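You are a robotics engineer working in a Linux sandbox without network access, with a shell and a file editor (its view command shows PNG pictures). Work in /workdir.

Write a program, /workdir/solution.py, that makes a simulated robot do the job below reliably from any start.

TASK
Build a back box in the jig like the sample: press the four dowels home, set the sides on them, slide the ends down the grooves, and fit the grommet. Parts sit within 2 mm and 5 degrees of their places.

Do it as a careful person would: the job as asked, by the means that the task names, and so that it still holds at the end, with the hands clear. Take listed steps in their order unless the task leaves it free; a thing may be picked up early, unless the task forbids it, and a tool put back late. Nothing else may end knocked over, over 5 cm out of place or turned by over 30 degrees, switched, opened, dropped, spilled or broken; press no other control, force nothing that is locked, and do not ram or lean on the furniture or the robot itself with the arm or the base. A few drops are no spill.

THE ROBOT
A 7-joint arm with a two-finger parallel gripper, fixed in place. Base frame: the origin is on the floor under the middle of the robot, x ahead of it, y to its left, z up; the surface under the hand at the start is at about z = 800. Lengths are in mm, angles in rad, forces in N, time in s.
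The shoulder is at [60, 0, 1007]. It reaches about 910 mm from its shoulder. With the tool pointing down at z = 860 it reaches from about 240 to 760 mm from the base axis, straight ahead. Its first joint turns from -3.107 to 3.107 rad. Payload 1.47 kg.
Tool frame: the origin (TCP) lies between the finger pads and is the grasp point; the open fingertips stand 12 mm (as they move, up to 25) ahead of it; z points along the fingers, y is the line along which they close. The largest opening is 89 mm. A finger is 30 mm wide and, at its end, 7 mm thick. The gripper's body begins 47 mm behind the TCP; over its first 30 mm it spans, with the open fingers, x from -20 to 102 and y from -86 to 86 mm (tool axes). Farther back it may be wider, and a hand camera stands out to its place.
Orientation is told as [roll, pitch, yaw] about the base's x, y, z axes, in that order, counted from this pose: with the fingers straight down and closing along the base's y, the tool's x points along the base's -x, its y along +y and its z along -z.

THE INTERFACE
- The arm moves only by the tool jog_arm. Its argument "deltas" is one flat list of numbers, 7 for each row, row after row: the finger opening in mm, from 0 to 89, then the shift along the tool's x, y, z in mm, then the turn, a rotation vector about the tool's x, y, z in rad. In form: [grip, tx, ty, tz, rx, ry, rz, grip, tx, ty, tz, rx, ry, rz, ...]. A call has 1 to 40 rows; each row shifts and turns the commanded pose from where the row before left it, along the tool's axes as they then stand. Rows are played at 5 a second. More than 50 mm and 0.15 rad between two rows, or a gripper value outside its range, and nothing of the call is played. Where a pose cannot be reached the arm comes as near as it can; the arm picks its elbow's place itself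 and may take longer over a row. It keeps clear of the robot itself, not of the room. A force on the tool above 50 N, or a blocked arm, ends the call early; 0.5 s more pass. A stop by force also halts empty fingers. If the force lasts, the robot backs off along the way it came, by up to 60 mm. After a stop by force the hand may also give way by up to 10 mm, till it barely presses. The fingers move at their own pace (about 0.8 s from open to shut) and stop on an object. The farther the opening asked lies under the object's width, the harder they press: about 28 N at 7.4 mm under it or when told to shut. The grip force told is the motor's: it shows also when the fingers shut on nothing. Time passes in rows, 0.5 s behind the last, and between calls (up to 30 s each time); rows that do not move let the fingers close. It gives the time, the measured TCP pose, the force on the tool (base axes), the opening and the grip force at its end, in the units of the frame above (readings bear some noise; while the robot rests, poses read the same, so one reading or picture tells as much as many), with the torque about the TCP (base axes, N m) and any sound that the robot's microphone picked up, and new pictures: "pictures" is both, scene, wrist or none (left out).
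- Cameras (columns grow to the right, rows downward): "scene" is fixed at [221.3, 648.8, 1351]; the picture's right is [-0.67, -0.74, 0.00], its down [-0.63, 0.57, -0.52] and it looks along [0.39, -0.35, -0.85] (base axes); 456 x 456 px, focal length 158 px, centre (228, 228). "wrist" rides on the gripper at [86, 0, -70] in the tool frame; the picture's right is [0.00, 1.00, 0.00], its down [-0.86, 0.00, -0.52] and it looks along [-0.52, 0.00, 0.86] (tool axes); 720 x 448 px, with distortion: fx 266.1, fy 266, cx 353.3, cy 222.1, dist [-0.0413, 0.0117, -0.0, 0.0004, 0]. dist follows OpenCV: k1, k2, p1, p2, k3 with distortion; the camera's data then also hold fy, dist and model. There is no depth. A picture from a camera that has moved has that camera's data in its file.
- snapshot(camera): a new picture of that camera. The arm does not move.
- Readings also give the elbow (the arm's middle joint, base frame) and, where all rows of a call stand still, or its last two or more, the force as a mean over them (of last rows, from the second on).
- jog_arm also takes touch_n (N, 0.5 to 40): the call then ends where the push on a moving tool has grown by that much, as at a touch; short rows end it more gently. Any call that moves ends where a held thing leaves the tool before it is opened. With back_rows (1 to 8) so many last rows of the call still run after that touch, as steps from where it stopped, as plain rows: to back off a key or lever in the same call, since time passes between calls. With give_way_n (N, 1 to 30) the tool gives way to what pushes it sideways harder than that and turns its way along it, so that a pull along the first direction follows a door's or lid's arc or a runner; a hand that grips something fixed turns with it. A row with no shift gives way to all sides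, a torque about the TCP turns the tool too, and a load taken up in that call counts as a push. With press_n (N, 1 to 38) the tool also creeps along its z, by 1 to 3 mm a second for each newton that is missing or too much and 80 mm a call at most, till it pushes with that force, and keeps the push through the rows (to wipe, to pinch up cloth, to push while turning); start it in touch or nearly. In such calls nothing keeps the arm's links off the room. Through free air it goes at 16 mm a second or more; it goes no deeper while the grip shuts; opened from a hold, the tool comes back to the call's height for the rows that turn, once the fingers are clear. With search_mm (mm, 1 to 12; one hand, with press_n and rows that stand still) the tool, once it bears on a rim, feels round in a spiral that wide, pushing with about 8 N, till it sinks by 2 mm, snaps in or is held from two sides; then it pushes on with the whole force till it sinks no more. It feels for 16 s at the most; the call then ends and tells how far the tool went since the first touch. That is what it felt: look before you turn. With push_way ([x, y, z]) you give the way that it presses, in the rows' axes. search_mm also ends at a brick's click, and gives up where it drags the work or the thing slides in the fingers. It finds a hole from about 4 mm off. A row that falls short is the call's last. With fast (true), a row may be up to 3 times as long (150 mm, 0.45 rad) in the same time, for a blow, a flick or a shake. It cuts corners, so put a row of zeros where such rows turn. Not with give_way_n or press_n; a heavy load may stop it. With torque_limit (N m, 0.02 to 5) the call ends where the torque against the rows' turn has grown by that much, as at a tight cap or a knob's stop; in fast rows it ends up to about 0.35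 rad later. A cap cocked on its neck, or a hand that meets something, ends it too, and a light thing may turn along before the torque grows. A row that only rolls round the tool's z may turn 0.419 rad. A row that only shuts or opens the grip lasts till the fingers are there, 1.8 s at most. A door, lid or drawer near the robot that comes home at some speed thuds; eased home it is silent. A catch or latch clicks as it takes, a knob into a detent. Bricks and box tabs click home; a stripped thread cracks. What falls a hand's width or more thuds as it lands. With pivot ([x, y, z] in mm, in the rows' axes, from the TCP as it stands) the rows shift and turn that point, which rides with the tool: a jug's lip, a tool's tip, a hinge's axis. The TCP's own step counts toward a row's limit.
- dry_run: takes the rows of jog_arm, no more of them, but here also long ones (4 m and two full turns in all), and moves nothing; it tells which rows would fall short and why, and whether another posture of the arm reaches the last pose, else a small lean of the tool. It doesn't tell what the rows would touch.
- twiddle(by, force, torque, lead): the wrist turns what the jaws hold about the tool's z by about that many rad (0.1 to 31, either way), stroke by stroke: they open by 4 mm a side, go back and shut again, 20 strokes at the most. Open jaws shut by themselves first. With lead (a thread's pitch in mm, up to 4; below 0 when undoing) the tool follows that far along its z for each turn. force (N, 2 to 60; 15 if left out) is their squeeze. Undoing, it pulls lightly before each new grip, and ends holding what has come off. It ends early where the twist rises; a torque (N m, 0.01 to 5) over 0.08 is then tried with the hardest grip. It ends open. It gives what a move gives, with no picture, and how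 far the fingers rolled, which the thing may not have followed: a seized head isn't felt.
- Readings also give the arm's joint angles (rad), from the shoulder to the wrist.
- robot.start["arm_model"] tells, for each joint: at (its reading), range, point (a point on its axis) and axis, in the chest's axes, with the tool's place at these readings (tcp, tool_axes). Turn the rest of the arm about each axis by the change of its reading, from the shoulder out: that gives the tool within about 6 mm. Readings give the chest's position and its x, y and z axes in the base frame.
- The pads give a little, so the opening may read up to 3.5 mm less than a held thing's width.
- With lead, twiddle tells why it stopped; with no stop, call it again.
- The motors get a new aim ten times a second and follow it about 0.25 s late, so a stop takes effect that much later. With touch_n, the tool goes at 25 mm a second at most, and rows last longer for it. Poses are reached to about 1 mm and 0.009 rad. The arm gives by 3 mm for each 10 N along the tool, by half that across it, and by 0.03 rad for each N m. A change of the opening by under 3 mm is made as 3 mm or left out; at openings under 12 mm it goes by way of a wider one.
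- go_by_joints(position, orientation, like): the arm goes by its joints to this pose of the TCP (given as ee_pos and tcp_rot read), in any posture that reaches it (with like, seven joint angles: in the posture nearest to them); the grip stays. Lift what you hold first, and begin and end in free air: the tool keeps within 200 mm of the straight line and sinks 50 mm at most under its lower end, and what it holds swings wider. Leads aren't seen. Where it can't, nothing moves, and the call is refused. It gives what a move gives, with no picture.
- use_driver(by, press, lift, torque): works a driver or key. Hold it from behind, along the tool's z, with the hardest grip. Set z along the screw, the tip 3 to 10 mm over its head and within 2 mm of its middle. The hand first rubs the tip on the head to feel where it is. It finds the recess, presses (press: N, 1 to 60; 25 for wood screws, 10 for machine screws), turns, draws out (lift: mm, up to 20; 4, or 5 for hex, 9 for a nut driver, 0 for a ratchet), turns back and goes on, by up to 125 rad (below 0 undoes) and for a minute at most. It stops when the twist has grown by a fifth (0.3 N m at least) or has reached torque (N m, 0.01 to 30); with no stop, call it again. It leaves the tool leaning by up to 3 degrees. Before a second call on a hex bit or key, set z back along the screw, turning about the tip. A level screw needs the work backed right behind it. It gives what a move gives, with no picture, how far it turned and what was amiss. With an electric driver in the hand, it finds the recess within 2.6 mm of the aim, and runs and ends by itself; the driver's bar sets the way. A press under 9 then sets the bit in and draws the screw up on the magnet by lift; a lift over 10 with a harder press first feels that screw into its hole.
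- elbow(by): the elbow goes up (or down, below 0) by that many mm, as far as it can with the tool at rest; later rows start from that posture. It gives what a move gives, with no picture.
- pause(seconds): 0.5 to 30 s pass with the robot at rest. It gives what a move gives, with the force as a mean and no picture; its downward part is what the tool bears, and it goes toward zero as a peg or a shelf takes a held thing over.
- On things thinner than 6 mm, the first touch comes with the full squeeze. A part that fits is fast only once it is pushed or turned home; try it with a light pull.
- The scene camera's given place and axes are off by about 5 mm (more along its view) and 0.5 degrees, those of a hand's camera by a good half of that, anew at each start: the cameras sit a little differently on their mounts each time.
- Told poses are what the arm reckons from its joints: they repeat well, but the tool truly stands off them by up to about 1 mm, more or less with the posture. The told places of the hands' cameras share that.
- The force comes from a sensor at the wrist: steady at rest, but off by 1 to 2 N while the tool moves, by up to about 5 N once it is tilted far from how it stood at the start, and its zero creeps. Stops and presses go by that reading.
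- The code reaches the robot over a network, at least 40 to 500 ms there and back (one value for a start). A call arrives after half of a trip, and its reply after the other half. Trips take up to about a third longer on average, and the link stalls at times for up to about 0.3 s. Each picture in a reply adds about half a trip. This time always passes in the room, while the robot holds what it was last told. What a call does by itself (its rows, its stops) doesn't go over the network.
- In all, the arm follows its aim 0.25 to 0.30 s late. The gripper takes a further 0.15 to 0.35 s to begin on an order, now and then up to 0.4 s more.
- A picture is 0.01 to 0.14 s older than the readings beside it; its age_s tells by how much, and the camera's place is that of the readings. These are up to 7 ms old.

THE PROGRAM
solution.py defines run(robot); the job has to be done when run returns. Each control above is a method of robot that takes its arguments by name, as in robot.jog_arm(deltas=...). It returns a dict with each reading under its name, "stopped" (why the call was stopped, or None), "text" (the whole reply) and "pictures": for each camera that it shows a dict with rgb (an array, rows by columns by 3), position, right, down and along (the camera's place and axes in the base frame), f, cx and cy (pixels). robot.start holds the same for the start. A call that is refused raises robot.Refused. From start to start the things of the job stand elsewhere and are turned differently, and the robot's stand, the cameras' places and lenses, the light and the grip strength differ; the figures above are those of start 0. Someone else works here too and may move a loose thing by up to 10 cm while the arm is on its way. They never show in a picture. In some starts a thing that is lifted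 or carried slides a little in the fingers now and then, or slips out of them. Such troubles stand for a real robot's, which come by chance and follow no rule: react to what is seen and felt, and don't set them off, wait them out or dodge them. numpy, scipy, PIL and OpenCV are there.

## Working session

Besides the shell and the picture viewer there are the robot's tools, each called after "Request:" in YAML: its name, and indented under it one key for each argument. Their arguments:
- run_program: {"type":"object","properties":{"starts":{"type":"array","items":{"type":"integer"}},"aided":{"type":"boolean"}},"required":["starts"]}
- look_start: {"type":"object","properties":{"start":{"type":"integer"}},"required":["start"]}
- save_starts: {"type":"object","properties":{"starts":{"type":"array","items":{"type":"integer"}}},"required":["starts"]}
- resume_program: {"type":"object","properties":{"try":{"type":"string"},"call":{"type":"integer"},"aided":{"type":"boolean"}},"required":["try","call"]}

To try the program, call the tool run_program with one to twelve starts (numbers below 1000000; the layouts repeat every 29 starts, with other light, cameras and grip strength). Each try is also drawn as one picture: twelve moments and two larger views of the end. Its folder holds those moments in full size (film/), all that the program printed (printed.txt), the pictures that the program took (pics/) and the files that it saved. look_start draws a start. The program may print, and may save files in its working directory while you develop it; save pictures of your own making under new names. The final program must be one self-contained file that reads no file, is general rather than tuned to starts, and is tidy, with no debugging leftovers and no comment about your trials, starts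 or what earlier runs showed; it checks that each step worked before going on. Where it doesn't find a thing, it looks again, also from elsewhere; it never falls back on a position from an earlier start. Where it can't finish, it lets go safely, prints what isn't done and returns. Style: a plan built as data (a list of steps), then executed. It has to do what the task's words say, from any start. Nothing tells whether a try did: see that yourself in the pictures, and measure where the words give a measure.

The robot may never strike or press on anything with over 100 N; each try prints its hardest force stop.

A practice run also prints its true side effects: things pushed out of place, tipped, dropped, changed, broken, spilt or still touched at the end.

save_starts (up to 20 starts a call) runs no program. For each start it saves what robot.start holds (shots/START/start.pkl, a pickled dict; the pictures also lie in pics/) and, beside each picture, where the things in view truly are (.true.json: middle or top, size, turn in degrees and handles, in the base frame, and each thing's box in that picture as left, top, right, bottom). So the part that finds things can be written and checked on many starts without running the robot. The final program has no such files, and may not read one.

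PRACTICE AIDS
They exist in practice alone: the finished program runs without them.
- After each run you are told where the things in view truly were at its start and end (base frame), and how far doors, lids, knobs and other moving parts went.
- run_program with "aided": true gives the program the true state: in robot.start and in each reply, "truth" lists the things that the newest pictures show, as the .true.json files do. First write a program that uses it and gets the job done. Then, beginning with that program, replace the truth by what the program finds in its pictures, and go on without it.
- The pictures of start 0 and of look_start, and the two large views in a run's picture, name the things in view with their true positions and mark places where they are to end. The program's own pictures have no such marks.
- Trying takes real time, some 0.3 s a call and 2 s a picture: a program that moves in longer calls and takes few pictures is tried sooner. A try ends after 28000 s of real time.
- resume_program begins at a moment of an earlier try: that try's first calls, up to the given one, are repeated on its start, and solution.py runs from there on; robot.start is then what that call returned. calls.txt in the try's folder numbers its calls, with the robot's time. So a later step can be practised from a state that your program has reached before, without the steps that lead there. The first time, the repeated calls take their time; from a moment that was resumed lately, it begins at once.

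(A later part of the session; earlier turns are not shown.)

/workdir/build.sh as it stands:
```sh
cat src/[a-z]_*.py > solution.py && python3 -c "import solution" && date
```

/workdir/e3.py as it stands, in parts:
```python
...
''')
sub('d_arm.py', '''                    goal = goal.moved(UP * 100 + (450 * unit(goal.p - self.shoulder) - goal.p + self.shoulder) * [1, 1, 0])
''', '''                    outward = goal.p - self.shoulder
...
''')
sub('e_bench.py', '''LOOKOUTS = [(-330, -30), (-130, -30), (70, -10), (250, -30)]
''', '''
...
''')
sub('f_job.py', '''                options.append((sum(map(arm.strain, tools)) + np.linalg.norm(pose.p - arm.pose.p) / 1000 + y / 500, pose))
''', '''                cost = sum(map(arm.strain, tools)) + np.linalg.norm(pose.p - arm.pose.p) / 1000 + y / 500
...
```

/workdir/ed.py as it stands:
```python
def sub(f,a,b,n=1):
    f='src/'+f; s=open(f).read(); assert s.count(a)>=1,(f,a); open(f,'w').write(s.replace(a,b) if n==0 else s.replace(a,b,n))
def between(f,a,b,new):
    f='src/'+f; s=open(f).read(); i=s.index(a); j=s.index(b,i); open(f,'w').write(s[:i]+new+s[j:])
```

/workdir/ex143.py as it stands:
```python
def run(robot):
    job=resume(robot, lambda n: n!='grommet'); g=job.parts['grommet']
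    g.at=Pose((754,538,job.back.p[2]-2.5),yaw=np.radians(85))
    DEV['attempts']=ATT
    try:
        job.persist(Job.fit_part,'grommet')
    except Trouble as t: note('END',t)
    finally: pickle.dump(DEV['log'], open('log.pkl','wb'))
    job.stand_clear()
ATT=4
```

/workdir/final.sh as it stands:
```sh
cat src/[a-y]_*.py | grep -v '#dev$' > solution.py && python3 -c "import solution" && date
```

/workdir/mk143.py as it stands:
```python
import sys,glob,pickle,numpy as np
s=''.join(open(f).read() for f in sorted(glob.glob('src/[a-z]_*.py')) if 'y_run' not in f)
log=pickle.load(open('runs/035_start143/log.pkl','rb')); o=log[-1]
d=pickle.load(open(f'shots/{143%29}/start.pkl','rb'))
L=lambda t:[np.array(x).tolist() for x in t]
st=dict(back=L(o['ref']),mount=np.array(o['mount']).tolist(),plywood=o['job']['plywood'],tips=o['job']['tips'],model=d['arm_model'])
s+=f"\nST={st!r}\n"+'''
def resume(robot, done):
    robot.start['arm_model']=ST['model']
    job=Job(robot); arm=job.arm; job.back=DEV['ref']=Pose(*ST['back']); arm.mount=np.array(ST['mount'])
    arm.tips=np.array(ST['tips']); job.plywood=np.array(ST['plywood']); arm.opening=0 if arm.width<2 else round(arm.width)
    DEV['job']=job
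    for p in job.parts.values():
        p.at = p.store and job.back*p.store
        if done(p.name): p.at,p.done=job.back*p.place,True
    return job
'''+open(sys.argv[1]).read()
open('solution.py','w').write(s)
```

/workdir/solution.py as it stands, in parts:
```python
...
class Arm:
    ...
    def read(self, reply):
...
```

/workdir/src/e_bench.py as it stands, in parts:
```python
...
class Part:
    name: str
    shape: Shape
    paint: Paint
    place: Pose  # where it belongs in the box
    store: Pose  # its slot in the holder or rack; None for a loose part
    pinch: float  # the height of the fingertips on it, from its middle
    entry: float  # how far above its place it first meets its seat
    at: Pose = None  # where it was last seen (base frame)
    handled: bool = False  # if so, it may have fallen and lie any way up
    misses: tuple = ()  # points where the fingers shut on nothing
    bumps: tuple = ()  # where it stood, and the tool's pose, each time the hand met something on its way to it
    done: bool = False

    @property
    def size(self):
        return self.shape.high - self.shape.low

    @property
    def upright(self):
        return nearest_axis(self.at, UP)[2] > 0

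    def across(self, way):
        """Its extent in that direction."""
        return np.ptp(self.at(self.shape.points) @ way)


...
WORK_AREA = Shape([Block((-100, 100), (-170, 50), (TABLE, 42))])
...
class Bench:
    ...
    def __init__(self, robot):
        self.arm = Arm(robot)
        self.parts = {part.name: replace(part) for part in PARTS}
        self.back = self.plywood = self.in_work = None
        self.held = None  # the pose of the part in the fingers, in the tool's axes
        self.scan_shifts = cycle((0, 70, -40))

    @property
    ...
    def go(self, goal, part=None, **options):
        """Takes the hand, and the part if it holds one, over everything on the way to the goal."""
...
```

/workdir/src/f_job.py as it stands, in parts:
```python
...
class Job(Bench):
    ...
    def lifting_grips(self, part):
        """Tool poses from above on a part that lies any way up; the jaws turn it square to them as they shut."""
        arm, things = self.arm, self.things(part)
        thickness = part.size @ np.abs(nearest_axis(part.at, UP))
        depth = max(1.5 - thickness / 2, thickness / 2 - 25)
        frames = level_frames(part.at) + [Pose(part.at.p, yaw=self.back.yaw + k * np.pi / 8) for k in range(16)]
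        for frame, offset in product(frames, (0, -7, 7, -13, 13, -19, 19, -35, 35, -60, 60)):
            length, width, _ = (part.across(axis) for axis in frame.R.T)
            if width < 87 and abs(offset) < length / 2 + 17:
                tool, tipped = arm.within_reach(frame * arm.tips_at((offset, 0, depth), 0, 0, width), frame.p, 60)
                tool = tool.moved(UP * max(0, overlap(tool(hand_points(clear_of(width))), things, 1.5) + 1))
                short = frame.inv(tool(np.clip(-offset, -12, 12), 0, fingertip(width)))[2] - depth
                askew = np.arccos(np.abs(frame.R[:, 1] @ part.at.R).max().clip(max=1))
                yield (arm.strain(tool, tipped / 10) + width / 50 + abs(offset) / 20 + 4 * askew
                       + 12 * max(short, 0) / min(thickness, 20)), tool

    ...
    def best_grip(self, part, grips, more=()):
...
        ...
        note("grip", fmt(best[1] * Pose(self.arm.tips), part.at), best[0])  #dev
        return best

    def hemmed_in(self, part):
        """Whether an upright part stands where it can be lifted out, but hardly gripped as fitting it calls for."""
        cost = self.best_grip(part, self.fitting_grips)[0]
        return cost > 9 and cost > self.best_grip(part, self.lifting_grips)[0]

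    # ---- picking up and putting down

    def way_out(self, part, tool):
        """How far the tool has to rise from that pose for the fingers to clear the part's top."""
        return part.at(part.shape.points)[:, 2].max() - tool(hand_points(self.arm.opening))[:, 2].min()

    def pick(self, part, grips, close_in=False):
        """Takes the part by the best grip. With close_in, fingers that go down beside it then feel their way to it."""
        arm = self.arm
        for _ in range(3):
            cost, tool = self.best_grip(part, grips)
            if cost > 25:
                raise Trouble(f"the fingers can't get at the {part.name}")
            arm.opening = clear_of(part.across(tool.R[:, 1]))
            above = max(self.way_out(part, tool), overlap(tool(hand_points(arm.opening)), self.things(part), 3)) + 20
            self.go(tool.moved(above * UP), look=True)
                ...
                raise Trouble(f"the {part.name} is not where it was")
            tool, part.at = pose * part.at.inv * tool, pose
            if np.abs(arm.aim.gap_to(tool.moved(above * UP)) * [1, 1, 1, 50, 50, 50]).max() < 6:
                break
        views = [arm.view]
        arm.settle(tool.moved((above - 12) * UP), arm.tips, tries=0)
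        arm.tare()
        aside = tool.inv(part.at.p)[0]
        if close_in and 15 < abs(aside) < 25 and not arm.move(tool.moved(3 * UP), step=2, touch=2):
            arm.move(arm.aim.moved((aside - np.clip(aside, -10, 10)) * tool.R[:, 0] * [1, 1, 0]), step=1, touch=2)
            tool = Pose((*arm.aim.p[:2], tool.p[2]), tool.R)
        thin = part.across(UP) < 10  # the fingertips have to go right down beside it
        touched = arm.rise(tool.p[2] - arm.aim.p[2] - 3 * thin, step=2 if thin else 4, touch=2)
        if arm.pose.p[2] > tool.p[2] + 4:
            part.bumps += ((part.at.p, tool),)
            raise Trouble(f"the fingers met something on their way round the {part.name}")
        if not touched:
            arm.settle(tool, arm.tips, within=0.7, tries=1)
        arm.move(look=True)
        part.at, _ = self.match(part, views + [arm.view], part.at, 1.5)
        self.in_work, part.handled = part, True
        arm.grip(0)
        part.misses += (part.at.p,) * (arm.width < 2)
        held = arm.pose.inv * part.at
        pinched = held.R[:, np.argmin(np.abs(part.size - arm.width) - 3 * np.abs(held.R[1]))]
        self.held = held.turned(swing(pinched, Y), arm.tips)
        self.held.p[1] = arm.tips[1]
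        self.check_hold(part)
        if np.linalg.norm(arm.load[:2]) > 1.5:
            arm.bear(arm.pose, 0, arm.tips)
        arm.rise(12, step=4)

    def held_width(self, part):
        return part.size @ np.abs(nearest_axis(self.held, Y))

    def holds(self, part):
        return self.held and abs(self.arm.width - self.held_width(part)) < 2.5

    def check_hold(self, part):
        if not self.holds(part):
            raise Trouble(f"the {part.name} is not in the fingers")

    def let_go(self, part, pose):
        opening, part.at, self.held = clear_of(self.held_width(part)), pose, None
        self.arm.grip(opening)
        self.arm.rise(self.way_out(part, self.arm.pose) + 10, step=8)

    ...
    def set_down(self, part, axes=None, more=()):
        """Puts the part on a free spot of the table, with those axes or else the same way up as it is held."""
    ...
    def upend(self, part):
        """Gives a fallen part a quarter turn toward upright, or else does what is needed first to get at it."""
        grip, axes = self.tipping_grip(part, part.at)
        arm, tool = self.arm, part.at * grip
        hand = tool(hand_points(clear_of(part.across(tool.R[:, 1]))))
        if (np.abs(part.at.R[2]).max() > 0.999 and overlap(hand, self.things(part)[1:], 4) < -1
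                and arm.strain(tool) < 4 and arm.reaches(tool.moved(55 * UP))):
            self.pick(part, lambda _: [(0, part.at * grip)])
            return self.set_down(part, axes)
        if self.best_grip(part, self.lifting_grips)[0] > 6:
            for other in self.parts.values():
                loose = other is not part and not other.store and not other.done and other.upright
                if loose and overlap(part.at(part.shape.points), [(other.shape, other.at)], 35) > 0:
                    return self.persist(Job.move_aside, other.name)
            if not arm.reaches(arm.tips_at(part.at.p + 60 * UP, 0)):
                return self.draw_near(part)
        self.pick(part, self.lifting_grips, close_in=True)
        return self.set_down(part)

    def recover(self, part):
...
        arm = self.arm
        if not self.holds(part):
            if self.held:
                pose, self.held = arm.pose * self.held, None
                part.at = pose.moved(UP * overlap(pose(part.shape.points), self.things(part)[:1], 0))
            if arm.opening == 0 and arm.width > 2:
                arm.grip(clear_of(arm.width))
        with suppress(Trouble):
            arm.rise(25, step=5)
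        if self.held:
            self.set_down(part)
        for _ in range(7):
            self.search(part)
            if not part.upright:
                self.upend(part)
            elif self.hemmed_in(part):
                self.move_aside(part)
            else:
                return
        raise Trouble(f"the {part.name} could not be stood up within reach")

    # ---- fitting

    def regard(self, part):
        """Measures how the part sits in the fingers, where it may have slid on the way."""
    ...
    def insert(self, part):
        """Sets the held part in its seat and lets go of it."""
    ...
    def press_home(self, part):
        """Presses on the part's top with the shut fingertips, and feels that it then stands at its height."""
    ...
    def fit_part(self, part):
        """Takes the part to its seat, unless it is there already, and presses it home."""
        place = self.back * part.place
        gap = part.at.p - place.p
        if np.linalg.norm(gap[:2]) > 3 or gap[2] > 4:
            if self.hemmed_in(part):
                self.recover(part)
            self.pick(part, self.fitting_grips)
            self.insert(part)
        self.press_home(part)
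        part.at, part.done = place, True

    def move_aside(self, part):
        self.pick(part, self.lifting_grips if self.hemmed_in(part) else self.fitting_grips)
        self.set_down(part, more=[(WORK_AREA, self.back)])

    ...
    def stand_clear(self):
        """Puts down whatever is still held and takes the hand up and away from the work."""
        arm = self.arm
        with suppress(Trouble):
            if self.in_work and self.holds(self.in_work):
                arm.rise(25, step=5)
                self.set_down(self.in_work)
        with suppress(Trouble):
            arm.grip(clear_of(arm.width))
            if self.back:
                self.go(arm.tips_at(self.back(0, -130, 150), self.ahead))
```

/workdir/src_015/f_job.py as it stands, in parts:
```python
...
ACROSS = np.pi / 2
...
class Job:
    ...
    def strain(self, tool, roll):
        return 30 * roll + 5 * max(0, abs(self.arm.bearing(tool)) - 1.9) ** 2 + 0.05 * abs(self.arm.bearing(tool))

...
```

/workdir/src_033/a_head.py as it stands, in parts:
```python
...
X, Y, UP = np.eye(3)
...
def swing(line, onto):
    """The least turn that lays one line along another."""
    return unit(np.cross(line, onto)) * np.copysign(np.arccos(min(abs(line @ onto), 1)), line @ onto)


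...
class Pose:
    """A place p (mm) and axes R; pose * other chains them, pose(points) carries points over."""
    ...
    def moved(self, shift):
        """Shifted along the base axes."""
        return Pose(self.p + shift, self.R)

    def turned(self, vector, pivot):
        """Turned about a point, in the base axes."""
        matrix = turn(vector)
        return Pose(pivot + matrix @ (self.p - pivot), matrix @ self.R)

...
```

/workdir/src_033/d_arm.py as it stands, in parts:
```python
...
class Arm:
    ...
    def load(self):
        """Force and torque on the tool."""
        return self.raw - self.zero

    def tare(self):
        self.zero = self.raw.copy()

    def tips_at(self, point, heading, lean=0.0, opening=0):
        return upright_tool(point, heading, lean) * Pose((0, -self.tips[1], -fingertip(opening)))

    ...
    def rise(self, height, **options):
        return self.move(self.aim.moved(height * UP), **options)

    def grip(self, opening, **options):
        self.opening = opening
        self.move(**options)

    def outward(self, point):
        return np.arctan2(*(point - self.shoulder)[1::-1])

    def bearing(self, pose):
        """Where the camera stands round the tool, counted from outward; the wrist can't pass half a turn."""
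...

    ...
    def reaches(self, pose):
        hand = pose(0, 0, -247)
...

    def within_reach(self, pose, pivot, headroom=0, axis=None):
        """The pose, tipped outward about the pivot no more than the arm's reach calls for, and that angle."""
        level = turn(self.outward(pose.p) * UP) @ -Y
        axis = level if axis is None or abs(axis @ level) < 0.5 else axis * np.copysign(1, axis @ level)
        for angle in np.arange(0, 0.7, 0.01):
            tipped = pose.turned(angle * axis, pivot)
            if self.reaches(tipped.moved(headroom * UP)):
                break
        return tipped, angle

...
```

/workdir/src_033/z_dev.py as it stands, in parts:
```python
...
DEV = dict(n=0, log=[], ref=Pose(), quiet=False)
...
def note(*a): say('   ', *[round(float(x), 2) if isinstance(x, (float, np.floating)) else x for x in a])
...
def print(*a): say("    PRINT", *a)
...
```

```bash
cd /workdir && python3 - <<'E'
from ed import *
sub('d_arm.py','np.arange(0, 0.7, 0.01)','np.arange(0, 0.8, 0.01)')
sub('f_job.py','''frame.p, 60)
                tool = tool.moved''','''frame.p, 60)
                beyond = not arm.reaches(tool.moved(60 * UP))
                tool = tool.moved''')
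sub('f_job.py','''+ 12 * max(short, 0) / min(thickness, 20)), tool''','''+ 12 * max(short, 0) / min(thickness, 20) + 10 * beyond), tool''')
E
sed -i 's/^ATT=4/ATT=3/' ex143.py; python3 mk143.py ex143.py && python3 -c "import solution"
```

```text
(no output)
```

Request:
resume_program:
  try: "034_start143"
  call: 255
  aided: true

```text
start 143: the program ran to its end; ended at 845 s after 64 calls; force stops 0; side effects: none; picture: runs/038_start143/film.png
truly, at the start (base frame, mm): grooved side middle [433.0, 551.0, 821.0], turned 52.0 degrees; grooved side middle [304.0, 613.0, 821.0], turned -175.0 degrees; plain end middle [668.0, 285.0, 825.0], turned -48.0 degrees; notched end middle [700.0, 250.0, 825.0], turned -48.0 degrees; cable grommet middle [713.0, 447.0, 813.0], turned 174.0 degrees; wooden dowel middle [436.0, 381.0, 817.0], turned -48.0 degrees; wooden dowel middle [456.0, 359.0, 817.0], turned -48.0 degrees; wooden dowel middle [476.0, 336.0, 817.0], turned -48.0 degrees; wooden dowel middle [496.0, 314.0, 817.0], turned -48.0 degrees; plywood back middle [559.0, 431.0, 811.0], turned -48.0 degrees
truly, at the end (base frame, mm): grooved side middle [592.0, 460.0, 837.0], turned 132.0 degrees; grooved side middle [527.0, 401.0, 837.0], turned -48.0 degrees; plain end middle [500.0, 496.0, 837.0], turned -48.0 degrees; notched end middle [619.0, 365.0, 837.0], turned -48.0 degrees; cable grommet middle [618.0, 365.0, 844.0], turned -48.0 degrees; plywood back middle [559.0, 431.0, 811.0], turned -48.0 degrees; four-switch carton middle [616.0, 611.0, 815.0], turned 96.0 degrees; two-socket carton middle [610.0, 670.0, 815.0], turned 95.0 degrees; three-socket carton middle [708.0, 615.0, 829.0], turned -86.0 degrees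; sample box middle [836.0, 376.0, 826.0], turned -48.0 degrees; two-socket carton middle [489.0, 750.0, 815.0], turned -84.0 degrees; two-socket carton middle [605.0, 729.0, 815.0], turned -84.0 degrees
truly, parts that move: shipping carton lid turns from 0 (shut) to 170 (open) degrees: -0 at the start, -0 to -0 on the way, -0 at the end
```

```bash
cd /workdir && grep -v "match grommet" runs/038_start143/trace.txt | uniq | cut -c1-170 | sed -n '10,80p'; python3 - <<'E'
import pickle
log=pickle.load(open('runs/038_start143/log.pkl','rb'))
for i,o in enumerate(log[7:22],8): print(i,o['who'],o['joint angles'])
E
```

```text
    FOUND grommet [ 49.06 216.98  -2.5 ] rpy [  0.     0.   133.51] 0.9 true [ 0. -0.  0.] yaw -137 tilt 0
    grip [ 0.    5.81 -3.58] rpy [146.55 -23.48  14.75] 15.52
    grip [ 5.47 -5.96 -0.37] rpy [176.12 -44.56 -41.92] 12.63
    grip [ 0.    5.81 -3.58] rpy [146.55 -23.48  14.75] 15.52
    grip [ 5.47 -5.96 -0.37] rpy [176.12 -44.56 -41.92] 12.63
8 travel<go [48.0 207.3 60.5] a[0.1 0.2 -0.3] z[2.7 40.3] h88.9 F[-0.6 -0.5 -0.2] T[0.07 -0.07 -0.08] w 40.9   PIC
9 settle<pick [48.1 207.1 48.3] a[0.4 -0.0 -0.1] z[2.7 40.3] h88.9 F[-0.4 -0.5 -0.2] T[0.10 -0.04 -0.04] w 40.9   
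10 rise<pick [48.1 207.0 15.8] a[0.4 0.1 -0.9] z[2.7 40.3] h88.9 F[0.0 0.3 -0.2] T[-0.02 -0.01 -0.01] w 40.9   
11 pick<move_aside [48.1 206.9 14.9] a[0.4 0.2 -0.0] z[2.7 40.3] h88.9 F[0.2 0.4 -0.2] T[-0.04 0.02 0.01] w 40.9   PIC
12 grip<pick [48.1 206.9 15.0] a[0.4 0.2 -0.1] z[2.7 40.3] h88.9 F[0.1 0.3 -0.1] T[-0.03 0.03 0.02] w 29.7   
    PRINT grommet: the grommet is not in the fingers
    TROUBLE the grommet is not in the fingers
13 grip<recover [48.1 206.9 15.0] a[0.4 0.2 -0.1] z[2.7 40.3] h88.9 F[0.2 0.4 -0.2] T[-0.02 0.02 0.01] w 39.9   
14 rise<recover [47.9 207.3 39.6] a[0.6 -0.2 0.3] z[2.6 40.3] h89.0 F[0.2 0.3 -0.2] T[-0.02 -0.01 -0.01] w 39.9   
15 travel<go [47.6 162.0 107.9] a[0.5 0.2 -0.6] z[2.4 28.7] h139.4 F[0.0 0.1 -0.2] T[-0.00 -0.06 -0.01] w 88.9   PIC
16 travel<go [44.6 162.3 91.2] a[0.8 -0.3 0.0] z[2.0 28.3] h86.0 F[0.1 0.1 0.0] T[-0.01 0.01 0.02] w 88.9   PIC
17 travel<go [43.0 162.5 106.5] a[-0.2 0.1 0.8] z[1.7 29.0] h32.9 F[0.1 0.3 -0.1] T[-0.01 -0.04 0.00] w 88.9   PIC
18 travel<go [67.6 172.0 109.0] a[-0.1 0.1 -0.4] z[2.7 30.3] h138.9 F[-0.2 0.2 0.0] T[-0.04 -0.07 -0.02] w 88.9   PIC
19 travel<go [44.8 164.6 88.4] a[0.7 0.6 -0.0] z[1.9 28.0] h86.0 F[-0.0 0.2 0.1] T[-0.03 -0.02 0.00] w 88.9   PIC
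20 travel<go [24.5 174.9 108.6] a[0.1 0.2 0.0] z[1.6 30.4] h33.2 F[-0.2 0.3 0.0] T[-0.04 -0.04 -0.01] w 88.9   PIC
    FOUND grommet [ 48.98 217.07  -2.5 ] rpy [ -0.     0.   133.03] 0.91 true [ 0. -0.  0.] yaw -137 tilt 0
    grip [ 0.    5.81 -3.58] rpy [146.55 -23.48  14.75] 15.52
    grip [ 5.52 -5.91 -0.37] rpy [176.12 -44.56 -41.44] 12.6
    grip [ 0.    5.81 -3.58] rpy [146.55 -23.48  14.75] 15.52
    grip [ 5.52 -5.91 -0.37] rpy [176.12 -44.56 -41.44] 12.6
21 travel<go [47.8 207.3 60.0] a[0.3 0.3 0.3] z[2.8 40.2] h88.6 F[-0.0 0.3 -0.0] T[-0.08 -0.01 -0.02] w 40.2   PIC
22 settle<pick [48.9 207.7 48.6] a[-0.6 -0.4 -0.3] z[2.5 40.2] h89.1 F[0.1 0.3 -0.0] T[-0.04 -0.04 -0.04] w 40.2   
23 rise<pick [48.9 207.2 15.0] a[-0.6 0.1 -0.1] z[2.4 40.2] h89.2 F[0.0 -0.4 0.4] T[0.01 0.04 0.04] w 40.2   
24 pick<move_aside [49.0 207.3 15.4] a[-0.7 0.1 -0.5] z[2.5 40.2] h89.2 F[0.0 -0.4 0.3] T[0.02 0.04 0.03] w 40.2   PIC
25 grip<pick [49.0 207.3 15.4] a[-0.7 0.1 -0.5] z[2.5 40.2] h89.2 F[-0.1 -0.3 0.4] T[0.01 0.03 0.02] w 29.0   
26 rise<pick [48.7 207.4 27.1] a[-0.4 -0.1 -0.2] z[2.5 40.2] h89.2 F[0.0 0.1 -0.1] T[-0.00 0.07 0.06] w 29.0   
    spot [ 160.  -135.    -2.5] rpy [   0.    0. -135.] 0.15 [np.float64(1.1)]
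27 travel<go [167.9 -143.3 35.3] a[0.2 -0.1 -0.2] z[-28.8 29.1] h134.8 F[0.1 -0.3 0.1] T[0.01 0.07 0.01] w 29.0   
28 travel<go [167.9 -143.4 35.6] a[0.2 0.0 -0.5] z[-28.7 29.1] h134.8 F[0.1 -0.3 0.2] T[0.04 0.09 -0.01] w 29.0   
29 rise<set_down [167.9 -143.1 16.2] a[0.1 -0.3 0.0] z[-28.7 29.1] h134.8 F[-0.4 -0.4 0.4] T[0.00 -0.04 -0.03] w 29.0 STOP 16: F changed by as much as was asked;   
30 set_down<move_aside [167.8 -143.1 16.2] a[0.2 -0.3 0.0] z[-28.7 29.1] h134.8 F[-0.3 -0.1 0.0] T[-0.03 -0.04 0.00] w 29.0   PIC
31 grip<let_go [167.8 -143.1 16.2] a[0.2 -0.3 0.0] z[-28.7 29.1] h134.8 F[-0.3 -0.1 -0.1] T[-0.01 -0.00 0.01] w 36.8   
32 rise<let_go [167.1 -143.1 49.2] a[0.9 -0.3 -0.0] z[-28.7 29.1] h134.8 F[-0.3 0.1 -0.1] T[-0.03 -0.01 0.02] w 36.8   
33 travel<go [167.5 -142.9 49.3] a[0.5 -0.5 -0.1] z[-28.8 29.2] h134.8 F[-0.3 0.3 -0.7] T[-0.01 0.01 0.04] w 36.8   
    ELBOW 1.28 [-0.475, 0.422, 0.693, 2.086, 0.834, 0.721, -2.005] rm can: row 1 chest position: [0.1, -0.1, 1007.2] chest axes: [[1.0, 0.0, 0.0], [0.0, 1.0, 0.0], [0.0, 
34 travel<go [161.9 -137.7 106.5] a[0.2 0.1 0.0] z[0.1 -0.1] h129.1 F[0.2 0.3 -0.3] T[-0.11 -0.05 0.10] w 88.9   PIC
35 travel<go [145.1 -178.1 96.8] a[0.7 -0.2 -0.2] z[6.7 21.5] h72.3 F[-0.1 0.1 -0.1] T[-0.05 -0.05 0.08] w 88.9   PIC
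36 travel<go [156.7 -135.8 106.4] a[0.0 -0.0 0.1] z[0.0 -0.1] h14.5 F[-0.2 0.2 -0.2] T[-0.07 -0.07 0.08] w 88.9   PIC
37 travel<go [178.3 -156.7 56.2] a[-0.2 0.2 0.2] z[0.1 -0.2] h128.8 F[-0.2 0.4 -0.2] T[-0.12 -0.07 0.09] w 88.9   PIC
38 travel<go [177.7 -156.7 56.1] a[0.5 0.1 0.2] z[-0.0 -0.2] h128.9 F[-0.4 0.3 0.4] T[-0.06 -0.10 0.09] w 88.9   
    ELBOW 0.62 [0.122, 0.337, 0.269, 1.906, -0.112, 0.915, -0.962] rm can: row 1 chest position: [0.1, -0.1, 1007.2] chest axes: [[1.0, 0.0, 0.0], [0.0, 1.0, 0.0], [0.0, 
39 travel<go [146.4 -181.7 40.8] a[0.3 0.8 0.6] z[7.1 21.3] h71.9 F[-0.1 0.3 -0.3] T[-0.05 -0.07 0.08] w 88.9   PIC
40 travel<go [136.4 -142.4 56.1] a[-0.6 -0.2 0.3] z[-0.1 -0.1] h14.5 F[-0.0 0.3 -0.2] T[-0.04 -0.07 0.08] w 88.9   PIC
    FOUND grommet [ 161.33 -136.25   -2.5 ] rpy [ -0.    -0.   176.54] 0.83 true [-1.  0.  0.] yaw -94 tilt 0
    grip [ 0. -0. -2.] rpy [180.   0. 180.] 0.07
41 travel<go [161.3 -135.8 55.4] a[0.0 -0.2 0.6] z[-0.0 -0.1] h-3.6 F[0.4 0.4 -0.2] T[-0.12 0.03 0.09] w 24.8   PIC
42 settle<pick [161.1 -136.0 44.5] a[-0.0 0.0 -0.5] z[0.0 0.0] h-3.5 F[0.1 0.4 0.0] T[-0.05 -0.01 0.09] w 24.8   
43 rise<pick [161.1 -136.3 20.6] a[-0.1 0.3 -0.1] z[-0.0 -0.1] h-3.5 F[-0.2 0.2 -0.7] T[-0.06 -0.05 0.00] w 24.8   
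44 pick<fit_part [161.1 -136.4 20.6] a[0.0 0.4 -0.1] z[0.0 0.0] h-3.5 F[0.0 0.1 -0.5] T[-0.04 -0.00 0.00] w 24.8   PIC
45 grip<pick [161.1 -136.4 20.5] a[0.0 0.4 0.0] z[-0.0 -0.1] h-3.5 F[0.0 0.1 -0.5] T[-0.07 -0.05 -0.01] w 14.7   
46 rise<pick [161.1 -135.7 32.5] a[-0.0 -0.2 0.0] z[0.0 0.0] h-3.5 F[0.0 0.1 -0.1] T[-0.06 -0.02 -0.01] w 14.3   
47 travel<go [88.1 -0.3 95.1] a[-0.4 0.2 -0.6] z[-0.1 -0.1] h89.6 F[-0.0 -0.2 -0.3] T[-0.01 -0.03 -0.01] w 14.3   PIC
    in hand [-0.    0.13  0.  ] rpy [0.   0.   0.01] 0.67 slid [-0.11  0.14 -0.34] rpy [ 0.01 -1.64 -0.01] 0.79
    seat [0.16 0.11 0.  ] rpy [0. 0. 0.] 0.92
48 settle<slide_in [88.0 0.1 81.3] a[-0.2 -0.1 0.2] z[-0.1 -0.1] h90.2 F[-0.2 0.3 0.5] T[-0.01 -0.00 0.01] w 14.3   
49 rise<slide_in [88.2 0.5 51.2] a[-0.4 -0.5 0.0] z[-0.1 -0.1] h90.2 F[-0.2 -0.3 0.5] T[0.03 -0.03 0.01] w 14.3 STOP 17: F changed by as much as was asked;   
    height -0.3
50 grip<let_go [88.2 0.5 51.3] a[-0.4 -0.5 -0.1] z[0.0 -0.1] h90.2 F[0.0 -0.2 0.1] T[0.02 0.01 0.01] w 24.5   
51 rise<let_go [88.5 0.0 77.3] a[-0.7 -0.1 -0.6] z[0.0 -0.1] h90.2 F[-0.1 -0.1 0.2] T[0.03 -0.04 0.00] w 24.5   
52 grip<press_home [88.5 0.0 77.3] a[-0.7 -0.1 -0.6] z[0.0 -0.1] h90.2 F[-0.1 -0.1 0.2] T[0.01 0.00 0.01] w 0.0   
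53 travel<press_home [88.3 0.0 79.9] a[-0.3 -0.2 -0.9] z[0.1 0.1] h-179.9 F[-0.0 -0.1 0.2] T[0.01 0.02 0.01] w 0.0   
54 rise<feel_top [88.0 0.2 66.9] a[0.1 -0.3 0.0] z[0.1 0.1] h-179.9 F[-0.2 0.0 0.6] T[-0.04 -0.06 0.00] w 0.0 STOP 11: F changed by as much as was asked;   
    proud -0.1
55 bear<press [88.4 0.2 66.8] a[-0.2 -1.5 -4.3] z[-0.1 -0.0] h-179.9 F[-0.3 0.2 4.6] T[-0.01 -0.02 -0.01] w 0.0   
56 bear<press [88.2 0.4 66.7] a[-0.5 -2.8 -8.5] z[0.0 -0.2] h-179.9 F[-0.2 -0.1 10.5] T[-0.01 -0.00 0.00] w 0.0   
57 bear<ease [87.3 0.1 67.0] a[-0.0 -0.4 0.3] z[0.0 -0.2] h-179.9 F[-0.1 0.1 0.5] T[-0.01 -0.07 -0.01] w 0.0   
8 travel<go [0.63, 1.239, 0.07, 0.716, -0.103, 0.407, -0.026]
9 settle<pick [0.632, 1.26, 0.068, 0.712, -0.103, 0.391, -0.026]
10 rise<pick [0.634, 1.332, 0.066, 0.672, -0.103, 0.358, -0.026]
11 pick<move_aside [0.634, 1.332, 0.066, 0.674, -0.103, 0.356, -0.026]
12 grip<pick [0.634, 1.332, 0.066, 0.674, -0.103, 0.356, -0.026]
13 grip<recover [0.634, 1.332, 0.066, 0.674, -0.103, 0.356, -0.026]
14 rise<recover [0.632, 1.278, 0.068, 0.705, -0.103, 0.38, -0.026]
15 travel<go [0.565, 1.082, 0.236, 0.728, -0.265, 0.822, -0.909]
16 travel<go [0.623, 1.094, 0.094, 0.735, -0.105, 0.798, 0.037]
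17 travel<go [0.682, 1.068, -0.051, 0.745, 0.061, 0.799, 0.977]
18 travel<go [0.555, 1.155, 0.241, 0.606, -0.265, 0.836, -0.946]
19 travel<go [0.627, 1.133, 0.093, 0.67, -0.105, 0.831, 0.035]
20 travel<go [0.707, 1.145, -0.058, 0.614, 0.058, 0.824, 1.011]
21 travel<go [0.618, 1.246, 0.105, 0.703, -0.157, 0.419, 0.003]
22 settle<pick [0.613, 1.272, 0.115, 0.689, -0.155, 0.407, -0.014]
```

```bash
cd /workdir && python3 - <<'E'
from ed import *
sub('f_job.py','''    def pick(self, part, grips, close_in=False):
        """Takes the part by the best grip. With close_in, fingers that go down beside it then feel their way to it."""''',
'''    def pick(self, part, grips, anyhow=False):
        """Takes the part by the best grip. With anyhow, the fingers may feel their way to it, and any hold will do."""''')
sub('f_job.py','if close_in and','if anyhow and')
sub('f_job.py','close_in=True','anyhow=True')
between('f_job.py','        pinched = held.R','        self.check_hold(part)\n        if np.linalg','''        pinched = np.argmin(np.abs(part.size - arm.width) - 3 * np.abs(held.R[1]))
        self.held, self.held_width = held.turned(swing(held.R[:, pinched], Y), arm.tips), part.size[pinched]
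        if anyhow and not self.holding:  # the jaws may have caught it by its corners, without turning it square
            self.held, self.held_width = held, part.across(arm.pose.R[:, 1])
        self.held.p[1] = arm.tips[1]
''')
between('f_job.py','    def held_width','    def check_hold','''    @property
    def holding(self):
        return self.held and abs(self.arm.width - self.held_width) < 2.5

''')
sub('f_job.py','self.held_width(part)','self.held_width')
sub('f_job.py','self.in_work and self.holds(self.in_work)','self.holding')
sub('f_job.py','self.holds(part)','self.holding',0)
sub('f_job.py','''        self.pick(part, self.lifting_grips if self.hemmed_in(part) else self.fitting_grips)
''','''        anyhow = self.hemmed_in(part)
        self.pick(part, self.lifting_grips if anyhow else self.fitting_grips, anyhow)
''')
sub('e_bench.py','''in the tool's axes
        self.scan''','''in the tool's axes
        self.held_width = 0
        self.scan''')
E
grep -n "holds(\|holding\|held_width" src/[e-z]*.py | cut -c1-150; head -3 runs/038_start143/calls.txt; tail -2 runs/038_start143/calls.txt
cat > ex143b.py <<'E'
def plant(job,g,x,y,square):
    arm=job.arm
    def grips(part):
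        for h in (square,square+np.pi):
            tool=part.at*Pose(yaw=h)*arm.tips_at((5,0,0),0,0.78,30)
            yield arm.strain(tool)+3*max(0,0.9-abs(arm.bearing(tool))),tool
    job.pick(g,grips,True)
    p=job.back(x,y,-2.5); now=arm.pose*job.held
    head=np.arctan2(arm.pose.R[1,2],arm.pose.R[0,2])
    pose=Pose(p,yaw=now.yaw+arm.outward(p)-head)
    job.go(pose.moved(20*UP)*job.held.inv,g); arm.tare(); arm.rise(-26,step=1.5,touch=1.5); job.let_go(g,pose)
    job.go(arm.tips_at(job.back(88,0,80),job.ahead)); g.handled=False; g.bumps=()
def run(robot):
    job=resume(robot, lambda n: n!='grommet'); g=job.parts['grommet']
    g.at=job.back*Pose((161.33,-136.25,-2.5),yaw=np.radians(176.5))
    try:
        for case in CASES:
            note('STEP PLANT',case)
            try: plant(job,g,*case)
            except Trouble as t: note('PLANT TROUBLE',t)
            note('STEP RECOVER')
            for _ in range(4):
                try: job.recover(g); job.pick(g,job.fitting_grips); job.set_down(g,more=[(WORK_AREA,job.back)]); note('STEP OK'); break
                except Trouble as t: note('TROUBLE',t)
            else: break
    finally: pickle.dump(DEV['log'], open('log.pkl','wb'))
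    job.stand_clear()
CASES=[(60,215,ACROSS),(50,180,0.75),(10,140,ACROSS),(70,215,0),(30,150,0.75)]
E
python3 mk143.py ex143b.py && python3 -c "import solution"
```

```text
src/e_bench.py:88:        self.held_width = 0
src/e_bench.py:203:        if not FIXTURES[0].holds(np.r_[self.back.inv(pose.p)[:2], TABLE - 1]):
src/f_job.py:127:        self.held, self.held_width = held.turned(swing(held.R[:, pinched], Y), arm.tips), part.size[pinched]
src/f_job.py:128:        if anyhow and not self.holding:  # the jaws may have caught it by its corners, without turning it square
src/f_job.py:129:            self.held, self.held_width = held, part.across(arm.pose.R[:, 1])
src/f_job.py:137:    def holding(self):
src/f_job.py:138:        return self.held and abs(self.arm.width - self.held_width) < 2.5
src/f_job.py:141:        if not self.holding:
src/f_job.py:145:        opening, part.at, self.held = clear_of(self.held_width), pose, None
src/f_job.py:162:            if (TABLE_TOP.holds(self.back.inv(pose(part.shape.corners))).all()
src/f_job.py:217:        if not self.holding:
src/f_job.py:454:            if self.holding:
1 7.5 s jog_arm
2 11.5 s jog_arm
3 16.5 s jog_arm
318 840.1 s elbow
319 844.8 s jog_arm
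```

Request:
resume_program:
  try: "038_start143"
  call: 295
  aided: true

```text
start 143: the program ran to its end; ended at 1439 s after 201 calls; force stops 0; side effects: none; picture: runs/039_start143/film.png
truly, at the start (base frame, mm): grooved side middle [433.0, 551.0, 821.0], turned 52.0 degrees; grooved side middle [304.0, 613.0, 821.0], turned -175.0 degrees; plain end middle [668.0, 285.0, 825.0], turned -48.0 degrees; notched end middle [700.0, 250.0, 825.0], turned -48.0 degrees; cable grommet middle [713.0, 447.0, 813.0], turned 174.0 degrees; wooden dowel middle [436.0, 381.0, 817.0], turned -48.0 degrees; wooden dowel middle [456.0, 359.0, 817.0], turned -48.0 degrees; wooden dowel middle [476.0, 336.0, 817.0], turned -48.0 degrees; wooden dowel middle [496.0, 314.0, 817.0], turned -48.0 degrees; plywood back middle [559.0, 431.0, 811.0], turned -48.0 degrees
truly, at the end (base frame, mm): grooved side middle [592.0, 460.0, 837.0], turned 132.0 degrees; grooved side middle [527.0, 401.0, 837.0], turned -48.0 degrees; plain end middle [500.0, 496.0, 837.0], turned -48.0 degrees; notched end middle [618.0, 365.0, 837.0], turned -48.0 degrees; cable grommet middle [592.0, 192.0, 813.0], turned -63.0 degrees; plywood back middle [559.0, 431.0, 811.0], turned -48.0 degrees; four-switch carton middle [616.0, 611.0, 815.0], turned 96.0 degrees; two-socket carton middle [610.0, 670.0, 815.0], turned 95.0 degrees; three-socket carton middle [708.0, 615.0, 829.0], turned -86.0 degrees; sample box middle [836.0, 376.0, 826.0], turned -48.0 degrees; two-socket carton middle [489.0, 750.0, 815.0], turned -84.0 degrees; two-socket carton middle [605.0, 729.0, 815.0], turned -84.0 degrees
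truly, parts that move: shipping carton lid turns from 0 (shut) to 170 (open) degrees: -0 at the start, -0 to -0 on the way, -0 at the end
```

```bash
cd /workdir && grep -E "STEP|TROUBLE|FOUND|grip \[|grip<pick|spot|UNWOUND|RESYNC" runs/039_start143/trace.txt | uniq | cut -c1-165
```

```text
    STEP PLANT (60, 215, 1.5707963267948966)
    grip [ 0. -5.  0.] rpy [-180.    -44.69  -90.  ] 1.92
5 grip<pick [160.2 -149.0 15.6] a[0.3 0.5 -0.3] z[2.5 40.1] h86.4 F[-0.1 0.2 0.4] T[-0.04 -0.02 -0.01] w 26.9   
    STEP RECOVER
    FOUND grommet [ 58.9  214.58  -2.5 ] rpy [  0.     0.   176.19] 0.8 true [-0. -1.  0.] yaw -95 tilt 0
    grip [-0.    7.14 -4.49] rpy [-141.61    0.   -180.  ] 15.79
    grip [-0.11 -8.   -0.69] rpy [175.57 -43.94 -84.4 ] 9.61
    grip [-0.    7.14 -4.49] rpy [-141.61    0.   -180.  ] 15.79
    grip [-0.11 -8.   -0.69] rpy [175.57 -43.94 -84.4 ] 9.61
25 grip<pick [58.4 205.3 14.9] a[-0.4 -0.1 -0.2] z[4.3 39.6] h87.4 F[-0.5 0.0 0.2] T[-0.00 -0.05 -0.05] w 27.3   
    spot [ 240.  -135.    -2.5] rpy [  0.   0. 150.] 0.12 [np.float64(-0.1)]
    FOUND grommet [ 239.92 -134.51   -2.5 ] rpy [  0.     0.   150.36] 0.77 true [-0.  0.  0.] yaw -120 tilt 0
    grip [-0.  0. -2.] rpy [180.   0.   0.] 0.08
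47 grip<pick [239.0 -134.4 20.7] a[0.5 0.1 -0.2] z[-0.1 0.1] h150.2 F[-0.2 0.0 -0.1] T[0.01 0.01 0.00] w 14.3   
    spot [ 240.  -135.    -2.5] rpy [-0. -0. 60.] -0.23 [np.float64(-0.1)]
    STEP OK
    STEP PLANT (50, 180, 0.75)
    grip [3.66 3.41 0.  ] rpy [-180.    -44.69   42.97] 0.67
59 grip<pick [241.8 -147.4 15.3] a[-0.3 0.4 -0.0] z[-9.4 39.2] h103.4 F[0.5 -0.5 0.0] T[0.10 0.06 0.04] w 29.0   
    STEP RECOVER
    FOUND grommet [ 50.13 178.81  -2.5 ] rpy [   0.      0.   -137.23] 0.86 true [-0. -0.  0.] yaw 133 tilt 0
    grip [12.    2.4  -2.25] rpy [-166.49  -26.85  173.81] 8.71
79 grip<pick [37.3 157.4 17.5] a[0.3 0.3 -0.5] z[11.9 25.7] h43.2 F[0.1 -0.1 -0.2] T[0.01 0.01 0.02] w 14.7   
    spot [ 200.  -135.    -2.5] rpy [   0.    0. -105.] 0.07 [np.float64(0.1)]
    STEP OK
    STEP PLANT (10, 140, 1.5707963267948966)
    grip [0. 5. 0.] rpy [-180.    -44.69   90.  ] 0.07
92 grip<pick [186.9 -130.7 15.5] a[0.4 -0.2 -0.2] z[38.9 -10.7] h-15.6 F[-0.2 0.7 -0.2] T[-0.10 -0.07 -0.07] w 27.3   
    STEP RECOVER
    FOUND grommet [  9.89 139.7   -2.5 ] rpy [  0.     0.   177.98] 0.84 true [-0. -0.  0.] yaw -92 tilt 0
    grip [ 0.    3.84 -2.66] rpy [160.52   0.     0.  ] 12.49
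    grip [  0.03 -10.85  -7.17] rpy [-179.79  -22.34  -90.04] 3.06
    grip [ 0.    3.84 -2.66] rpy [160.52   0.     0.  ] 12.49
    grip [  0.03 -10.85  -7.17] rpy [-179.79  -22.34  -90.04] 3.06
112 grip<pick [9.9 142.6 13.8] a[-0.1 -1.4 -0.9] z[0.5 21.8] h87.9 F[0.4 0.2 0.6] T[-0.01 0.08 0.05] w 26.9   
    spot [ 200.  -135.    -2.5] rpy [  0.   0. 165.] 0.07 [np.float64(0.1)]
    FOUND grommet [ 200.57 -134.35   -2.5 ] rpy [ -0.    -0.   165.04] 0.83 true [-0.  1.  0.] yaw -105 tilt 0
    grip [-0. -0. -2.] rpy [180.   0. 180.] 0.08
129 grip<pick [200.3 -134.1 20.6] a[0.1 0.1 -0.1] z[0.0 0.1] h-14.9 F[-0.1 0.2 0.2] T[-0.02 0.01 0.01] w 14.3   
    spot [ 200.  -135.    -2.5] rpy [   0.    0. -105.] -0.23 [np.float64(0.1)]
    STEP OK
    STEP PLANT (70, 215, 0)
    grip [-5. -0.  0.] rpy [180.   -44.69 180.  ] 2.33
140 grip<pick [195.2 -146.8 15.9] a[0.3 -0.1 -0.6] z[10.3 38.9] h75.0 F[0.5 0.1 -0.0] T[-0.02 -0.01 -0.01] w 14.3   
    STEP RECOVER
    FOUND grommet [ 70.14 215.57  -2.5 ] rpy [ 0.    0.   84.15] 0.81 true [-0. -1.  0.] yaw -6 tilt 0
    grip [-9.05 -0.02 -3.53] rpy [-179.87  -38.39   -0.07] 5.81
160 grip<pick [67.4 190.1 13.8] a[0.2 0.5 -0.2] z[3.5 35.3] h84.3 F[0.4 -0.6 0.1] T[0.07 0.06 0.07] w 14.7   
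    spot [ 180.  -135.    -2.5] rpy [-0.  0. 90.] 0.09 [np.float64(0.4)]
    STEP OK
    STEP PLANT (30, 150, 0.75)
    grip [3.66 3.41 0.  ] rpy [180.   -44.69  42.97] 0.06
173 grip<pick [188.0 -145.7 15.3] a[-0.4 0.6 -0.0] z[-27.7 29.4] h133.0 F[-0.4 0.2 0.2] T[-0.05 -0.07 -0.02] w 28.7   
    STEP RECOVER
    FOUND grommet [ 33.23 153.24  -2.5 ] rpy [ 0.    0.   58.43] 0.81 true [-0.  0.  0.] yaw -32 tilt 0
    grip [ 0.  0. -2.] rpy [180.  -27.5   0. ] 1.2
193 grip<pick [27.5 143.8 18.3] a[-0.3 -0.4 -0.6] z[14.2 22.5] h58.3 F[-0.5 -0.3 0.0] T[0.05 -0.06 0.01] w 14.3   
    spot [ 200.  -135.    -2.5] rpy [ 0.  0. 75.] 0.07 [np.float64(0.1)]
    STEP OK
```

```bash
cd /workdir && sh build.sh && python3 sweep.py > sweep1.txt; grep grommet sweep1.txt | cut -c1-120; diff <(grep side sweep0.txt) <(grep side sweep1.txt) | head
```

```text
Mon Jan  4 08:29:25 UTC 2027
9 grommet 0 [97.0, 228.0] 721 [(0.1, 0, -8, 5), (0.9, 3, -1, 15)]
9 grommet 1 [51.0, 253.0] 754 [(0.5, 0, -8, -3), (3.5, 6, -1, 8)]
27 grommet -1 [91.0, 125.0] 791 [(2.9, 10, -1, -100), (6.2, 12, -1, -100)]
28 grommet 4 [-29.0, 168.0] 812 [(4.9, 22, -2, -35), (3.7, 2, -2, 25)]
6 grommet -1 [48.0, 91.0] 791 [(10.1, 0, 15, -100), (6.1, 2, -2, -100)]
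8 grommet -1 [83.0, 98.0] 765 [(11.2, 11, 7, -100), (2.5, 3, -1, -100)]
6 grommet 4 [-49.0, 112.0] 828 [(11.6, 8, 10, -79), (6.1, 5, -1, 13)]
8 grommet 4 [-13.0, 123.0] 785 [(11.9, 16, 2, -100), (2.9, 2, -2, -45)]
28 grommet -1 [70.0, 150.0] 784 [(11.9, 15, 5, -100), (3.0, 4, -1, -39)]
27 grommet 3 [17.0, 192.0] 851 [(13.6, 19, 4, -40), (8.0, 1, -3, 40)]
8 grommet 3 [13.0, 168.0] 830 [(13.7, 26, 9, -51), (4.2, 4, -2, -42)]
6 grommet 3 [-26.0, 158.0] 868 [(14.8, 26, 39, -41), (7.9, 8, -1, 16)]
8 grommet 2 [58.0, 194.0] 858 [(14.9, 33, 6, -100), (5.5, 6, -1, -31)]
27 grommet 2 [60.0, 220.0] 882 [(15.8, 32, 10, -20), (15.5, 3, -1, -22)]
28 grommet 2 [36.0, 244.0] 880 [(16.1, 40, 39, -100), (13.1, 6, -1, 15)]
28 grommet 1 [87.0, 249.0] 882 [(16.2, 40, 41, -100), (18.0, 8, -4, -19)]
6 grommet 1 [69.0, 189.0] 886 [(16.3, 35, 11, -100), (18.9, 12, -1, -100)]
6 grommet 2 [17.0, 186.0] 889 [(16.6, 32, 24, -28), (18.6, 10, -1, -65)]
45c45
< 2 far side 3 [-381.0, 89.0] 876 [(6.7, 25, -1, -64), (3.8, 27, -2, -78)]
---
> 2 far side 3 [-381.0, 89.0] 876 [(6.7, 25, -1, -64), (6.2, 30, 0, -78)]
```

```bash
cd /workdir && python3 - <<'E'
from ed import *
sub('f_job.py','+ 10 * beyond','+ 20 * beyond')
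between('f_job.py','    def hemmed_in','    # ---- picking up','''    def in_seat(self, part):
        gap = part.at.p - self.back(part.place.p)
        return np.linalg.norm(gap[:2]) < 3 and gap[2] < 4

    def hemmed_in(self, part):
        """Whether an upright part has to be fetched to a better spot before it can be gripped for fitting."""
        return not self.in_seat(part) and self.best_grip(part, self.fitting_grips)[0] > 9

''')
between('f_job.py','''        place = self.back * part.place
        gap = part.at.p''','    def move_aside','''        if self.hemmed_in(part):
            self.recover(part)
        if not self.in_seat(part):
            self.pick(part, self.fitting_grips)
            self.insert(part)
        self.press_home(part)
        part.at, part.done = self.back * part.place, True

''')
E
sh final.sh; awk 'length>120' solution.py; python3 -m pyflakes solution.py 2>&1 | head; diff sol_033.py solution.py; python3 - <<'E'
import re
L=open('/workdir/runs/034_start141/calls.txt').read().split('\n')
t=[float(l.split()[1]) for l in L if l]
print([(i+2,round(b-a)) for i,(a,b) in enumerate(zip(t,t[1:])) if b-a>14])
E
```

```text
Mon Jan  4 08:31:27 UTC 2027
python3.13: No module named pyflakes
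753c753
<         for angle in np.arange(0, 0.7, 0.01):
---
>         for angle in np.arange(0, 0.8, 0.01):
824a825
>     bumps: tuple = ()  # where it stood, and the tool's pose, each time the hand met something on its way to it
893a895
>         self.held_width = 0
1154a1157
>                 beyond = not arm.reaches(tool.moved(60 * UP))
1159c1162
<                        + 12 * max(short, 0) / min(thickness, 20)), tool
---
>                        + 12 * max(short, 0) / min(thickness, 20) + 20 * beyond), tool
1171c1174
<         """The cost and tool pose of the best grip that leaves the fingers room."""
---
>         """The cost and tool pose of the best grip that leaves the fingers room and has not been blocked before."""
1177a1181,1182
>             cost += 5 * sum(np.linalg.norm(point - part.at.p) < 3 and np.linalg.norm(tool.gap_to(blocked)[3:]) < 0.3
>                             for point, blocked in part.bumps)
1180a1186,1193
>     def in_seat(self, part):
>         gap = part.at.p - self.back(part.place.p)
>         return np.linalg.norm(gap[:2]) < 3 and gap[2] < 4
> 
>     def hemmed_in(self, part):
>         """Whether an upright part has to be fetched to a better spot before it can be gripped for fitting."""
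>         return not self.in_seat(part) and self.best_grip(part, self.fitting_grips)[0] > 9
> 
1187,1188c1200,1201
<     def pick(self, part, grips, close_in=False):
<         """Takes the part by the best grip. With close_in, fingers that go down beside it then feel their way to it."""
---
>     def pick(self, part, grips, anyhow=False):
>         """Takes the part by the best grip. With anyhow, the fingers may feel their way to it, and any hold will do."""
1207c1220
<         if close_in and 15 < abs(aside) < 25 and not arm.move(tool.moved(3 * UP), step=2, touch=2):
---
>         if anyhow and 15 < abs(aside) < 25 and not arm.move(tool.moved(3 * UP), step=2, touch=2):
1212a1226
>             part.bumps += ((part.at.p, tool),)
1222,1223c1236,1239
<         pinched = held.R[:, np.argmin(np.abs(part.size - arm.width) - 3 * np.abs(held.R[1]))]
<         self.held = held.turned(swing(pinched, Y), arm.tips)
---
>         pinched = np.argmin(np.abs(part.size - arm.width) - 3 * np.abs(held.R[1]))
>         self.held, self.held_width = held.turned(swing(held.R[:, pinched], Y), arm.tips), part.size[pinched]
>         if anyhow and not self.holding:  # the jaws may have caught it by its corners, without turning it square
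>             self.held, self.held_width = held, part.across(arm.pose.R[:, 1])
1230,1234c1246,1248
<     def held_width(self, part):
<         return part.size @ np.abs(nearest_axis(self.held, Y))
< 
<     def holds(self, part):
<         return self.held and abs(self.arm.width - self.held_width(part)) < 2.5
---
>     @property
>     def holding(self):
>         return self.held and abs(self.arm.width - self.held_width) < 2.5
1237c1251
<         if not self.holds(part):
---
>         if not self.holding:
1241c1255
<         opening, part.at, self.held = clear_of(self.held_width(part)), pose, None
---
>         opening, part.at, self.held = clear_of(self.held_width), pose, None
1305c1319
<         self.pick(part, self.lifting_grips, close_in=True)
---
>         self.pick(part, self.lifting_grips, anyhow=True)
1309c1323
<         """Gets clear after a trouble, finds the part again and has it stand upright."""
---
>         """Gets clear after a trouble, finds the part again and has it stand upright where it can be gripped."""
1311c1325
<         if not self.holds(part):
---
>         if not self.holding:
1323c1337,1341
<             if part.upright:
---
>             if not part.upright:
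>                 self.upend(part)
>             elif self.hemmed_in(part):
>                 self.move_aside(part)
>             else:
1325,1326c1343
<             self.upend(part)
<         raise Trouble(f"the {part.name} does not stay upright")
---
>         raise Trouble(f"the {part.name} could not be stood up within reach")
1483,1485c1500,1502
<         place = self.back * part.place
<         gap = part.at.p - place.p
<         if np.linalg.norm(gap[:2]) > 3 or gap[2] > 4:
---
>         if self.hemmed_in(part):
>             self.recover(part)
>         if not self.in_seat(part):
1489c1506
<         part.at, part.done = place, True
---
>         part.at, part.done = self.back * part.place, True
1492c1509,1510
<         self.pick(part, self.fitting_grips)
---
>         anyhow = self.hemmed_in(part)
>         self.pick(part, self.lifting_grips if anyhow else self.fitting_grips, anyhow)
1498c1516,1517
<         if self.best_grip(part, self.fitting_grips, box)[0] > self.best_grip(part, self.fitting_grips)[0] + 0.5:
---
>         later, now = (self.best_grip(part, self.fitting_grips, more)[0] for more in (box, ()))
>         if later > now + 0.5 or self.hemmed_in(part):
1529c1548
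<             if self.in_work and self.holds(self.in_work):
---
>             if self.holding:
[(13, 17), (17, 17), (302, 27), (305, 26), (310, 20), (315, 19), (320, 34), (323, 27), (327, 20), (332, 15), (338, 16), (345, 21), (351, 22), (355, 18), (359, 34)]
```

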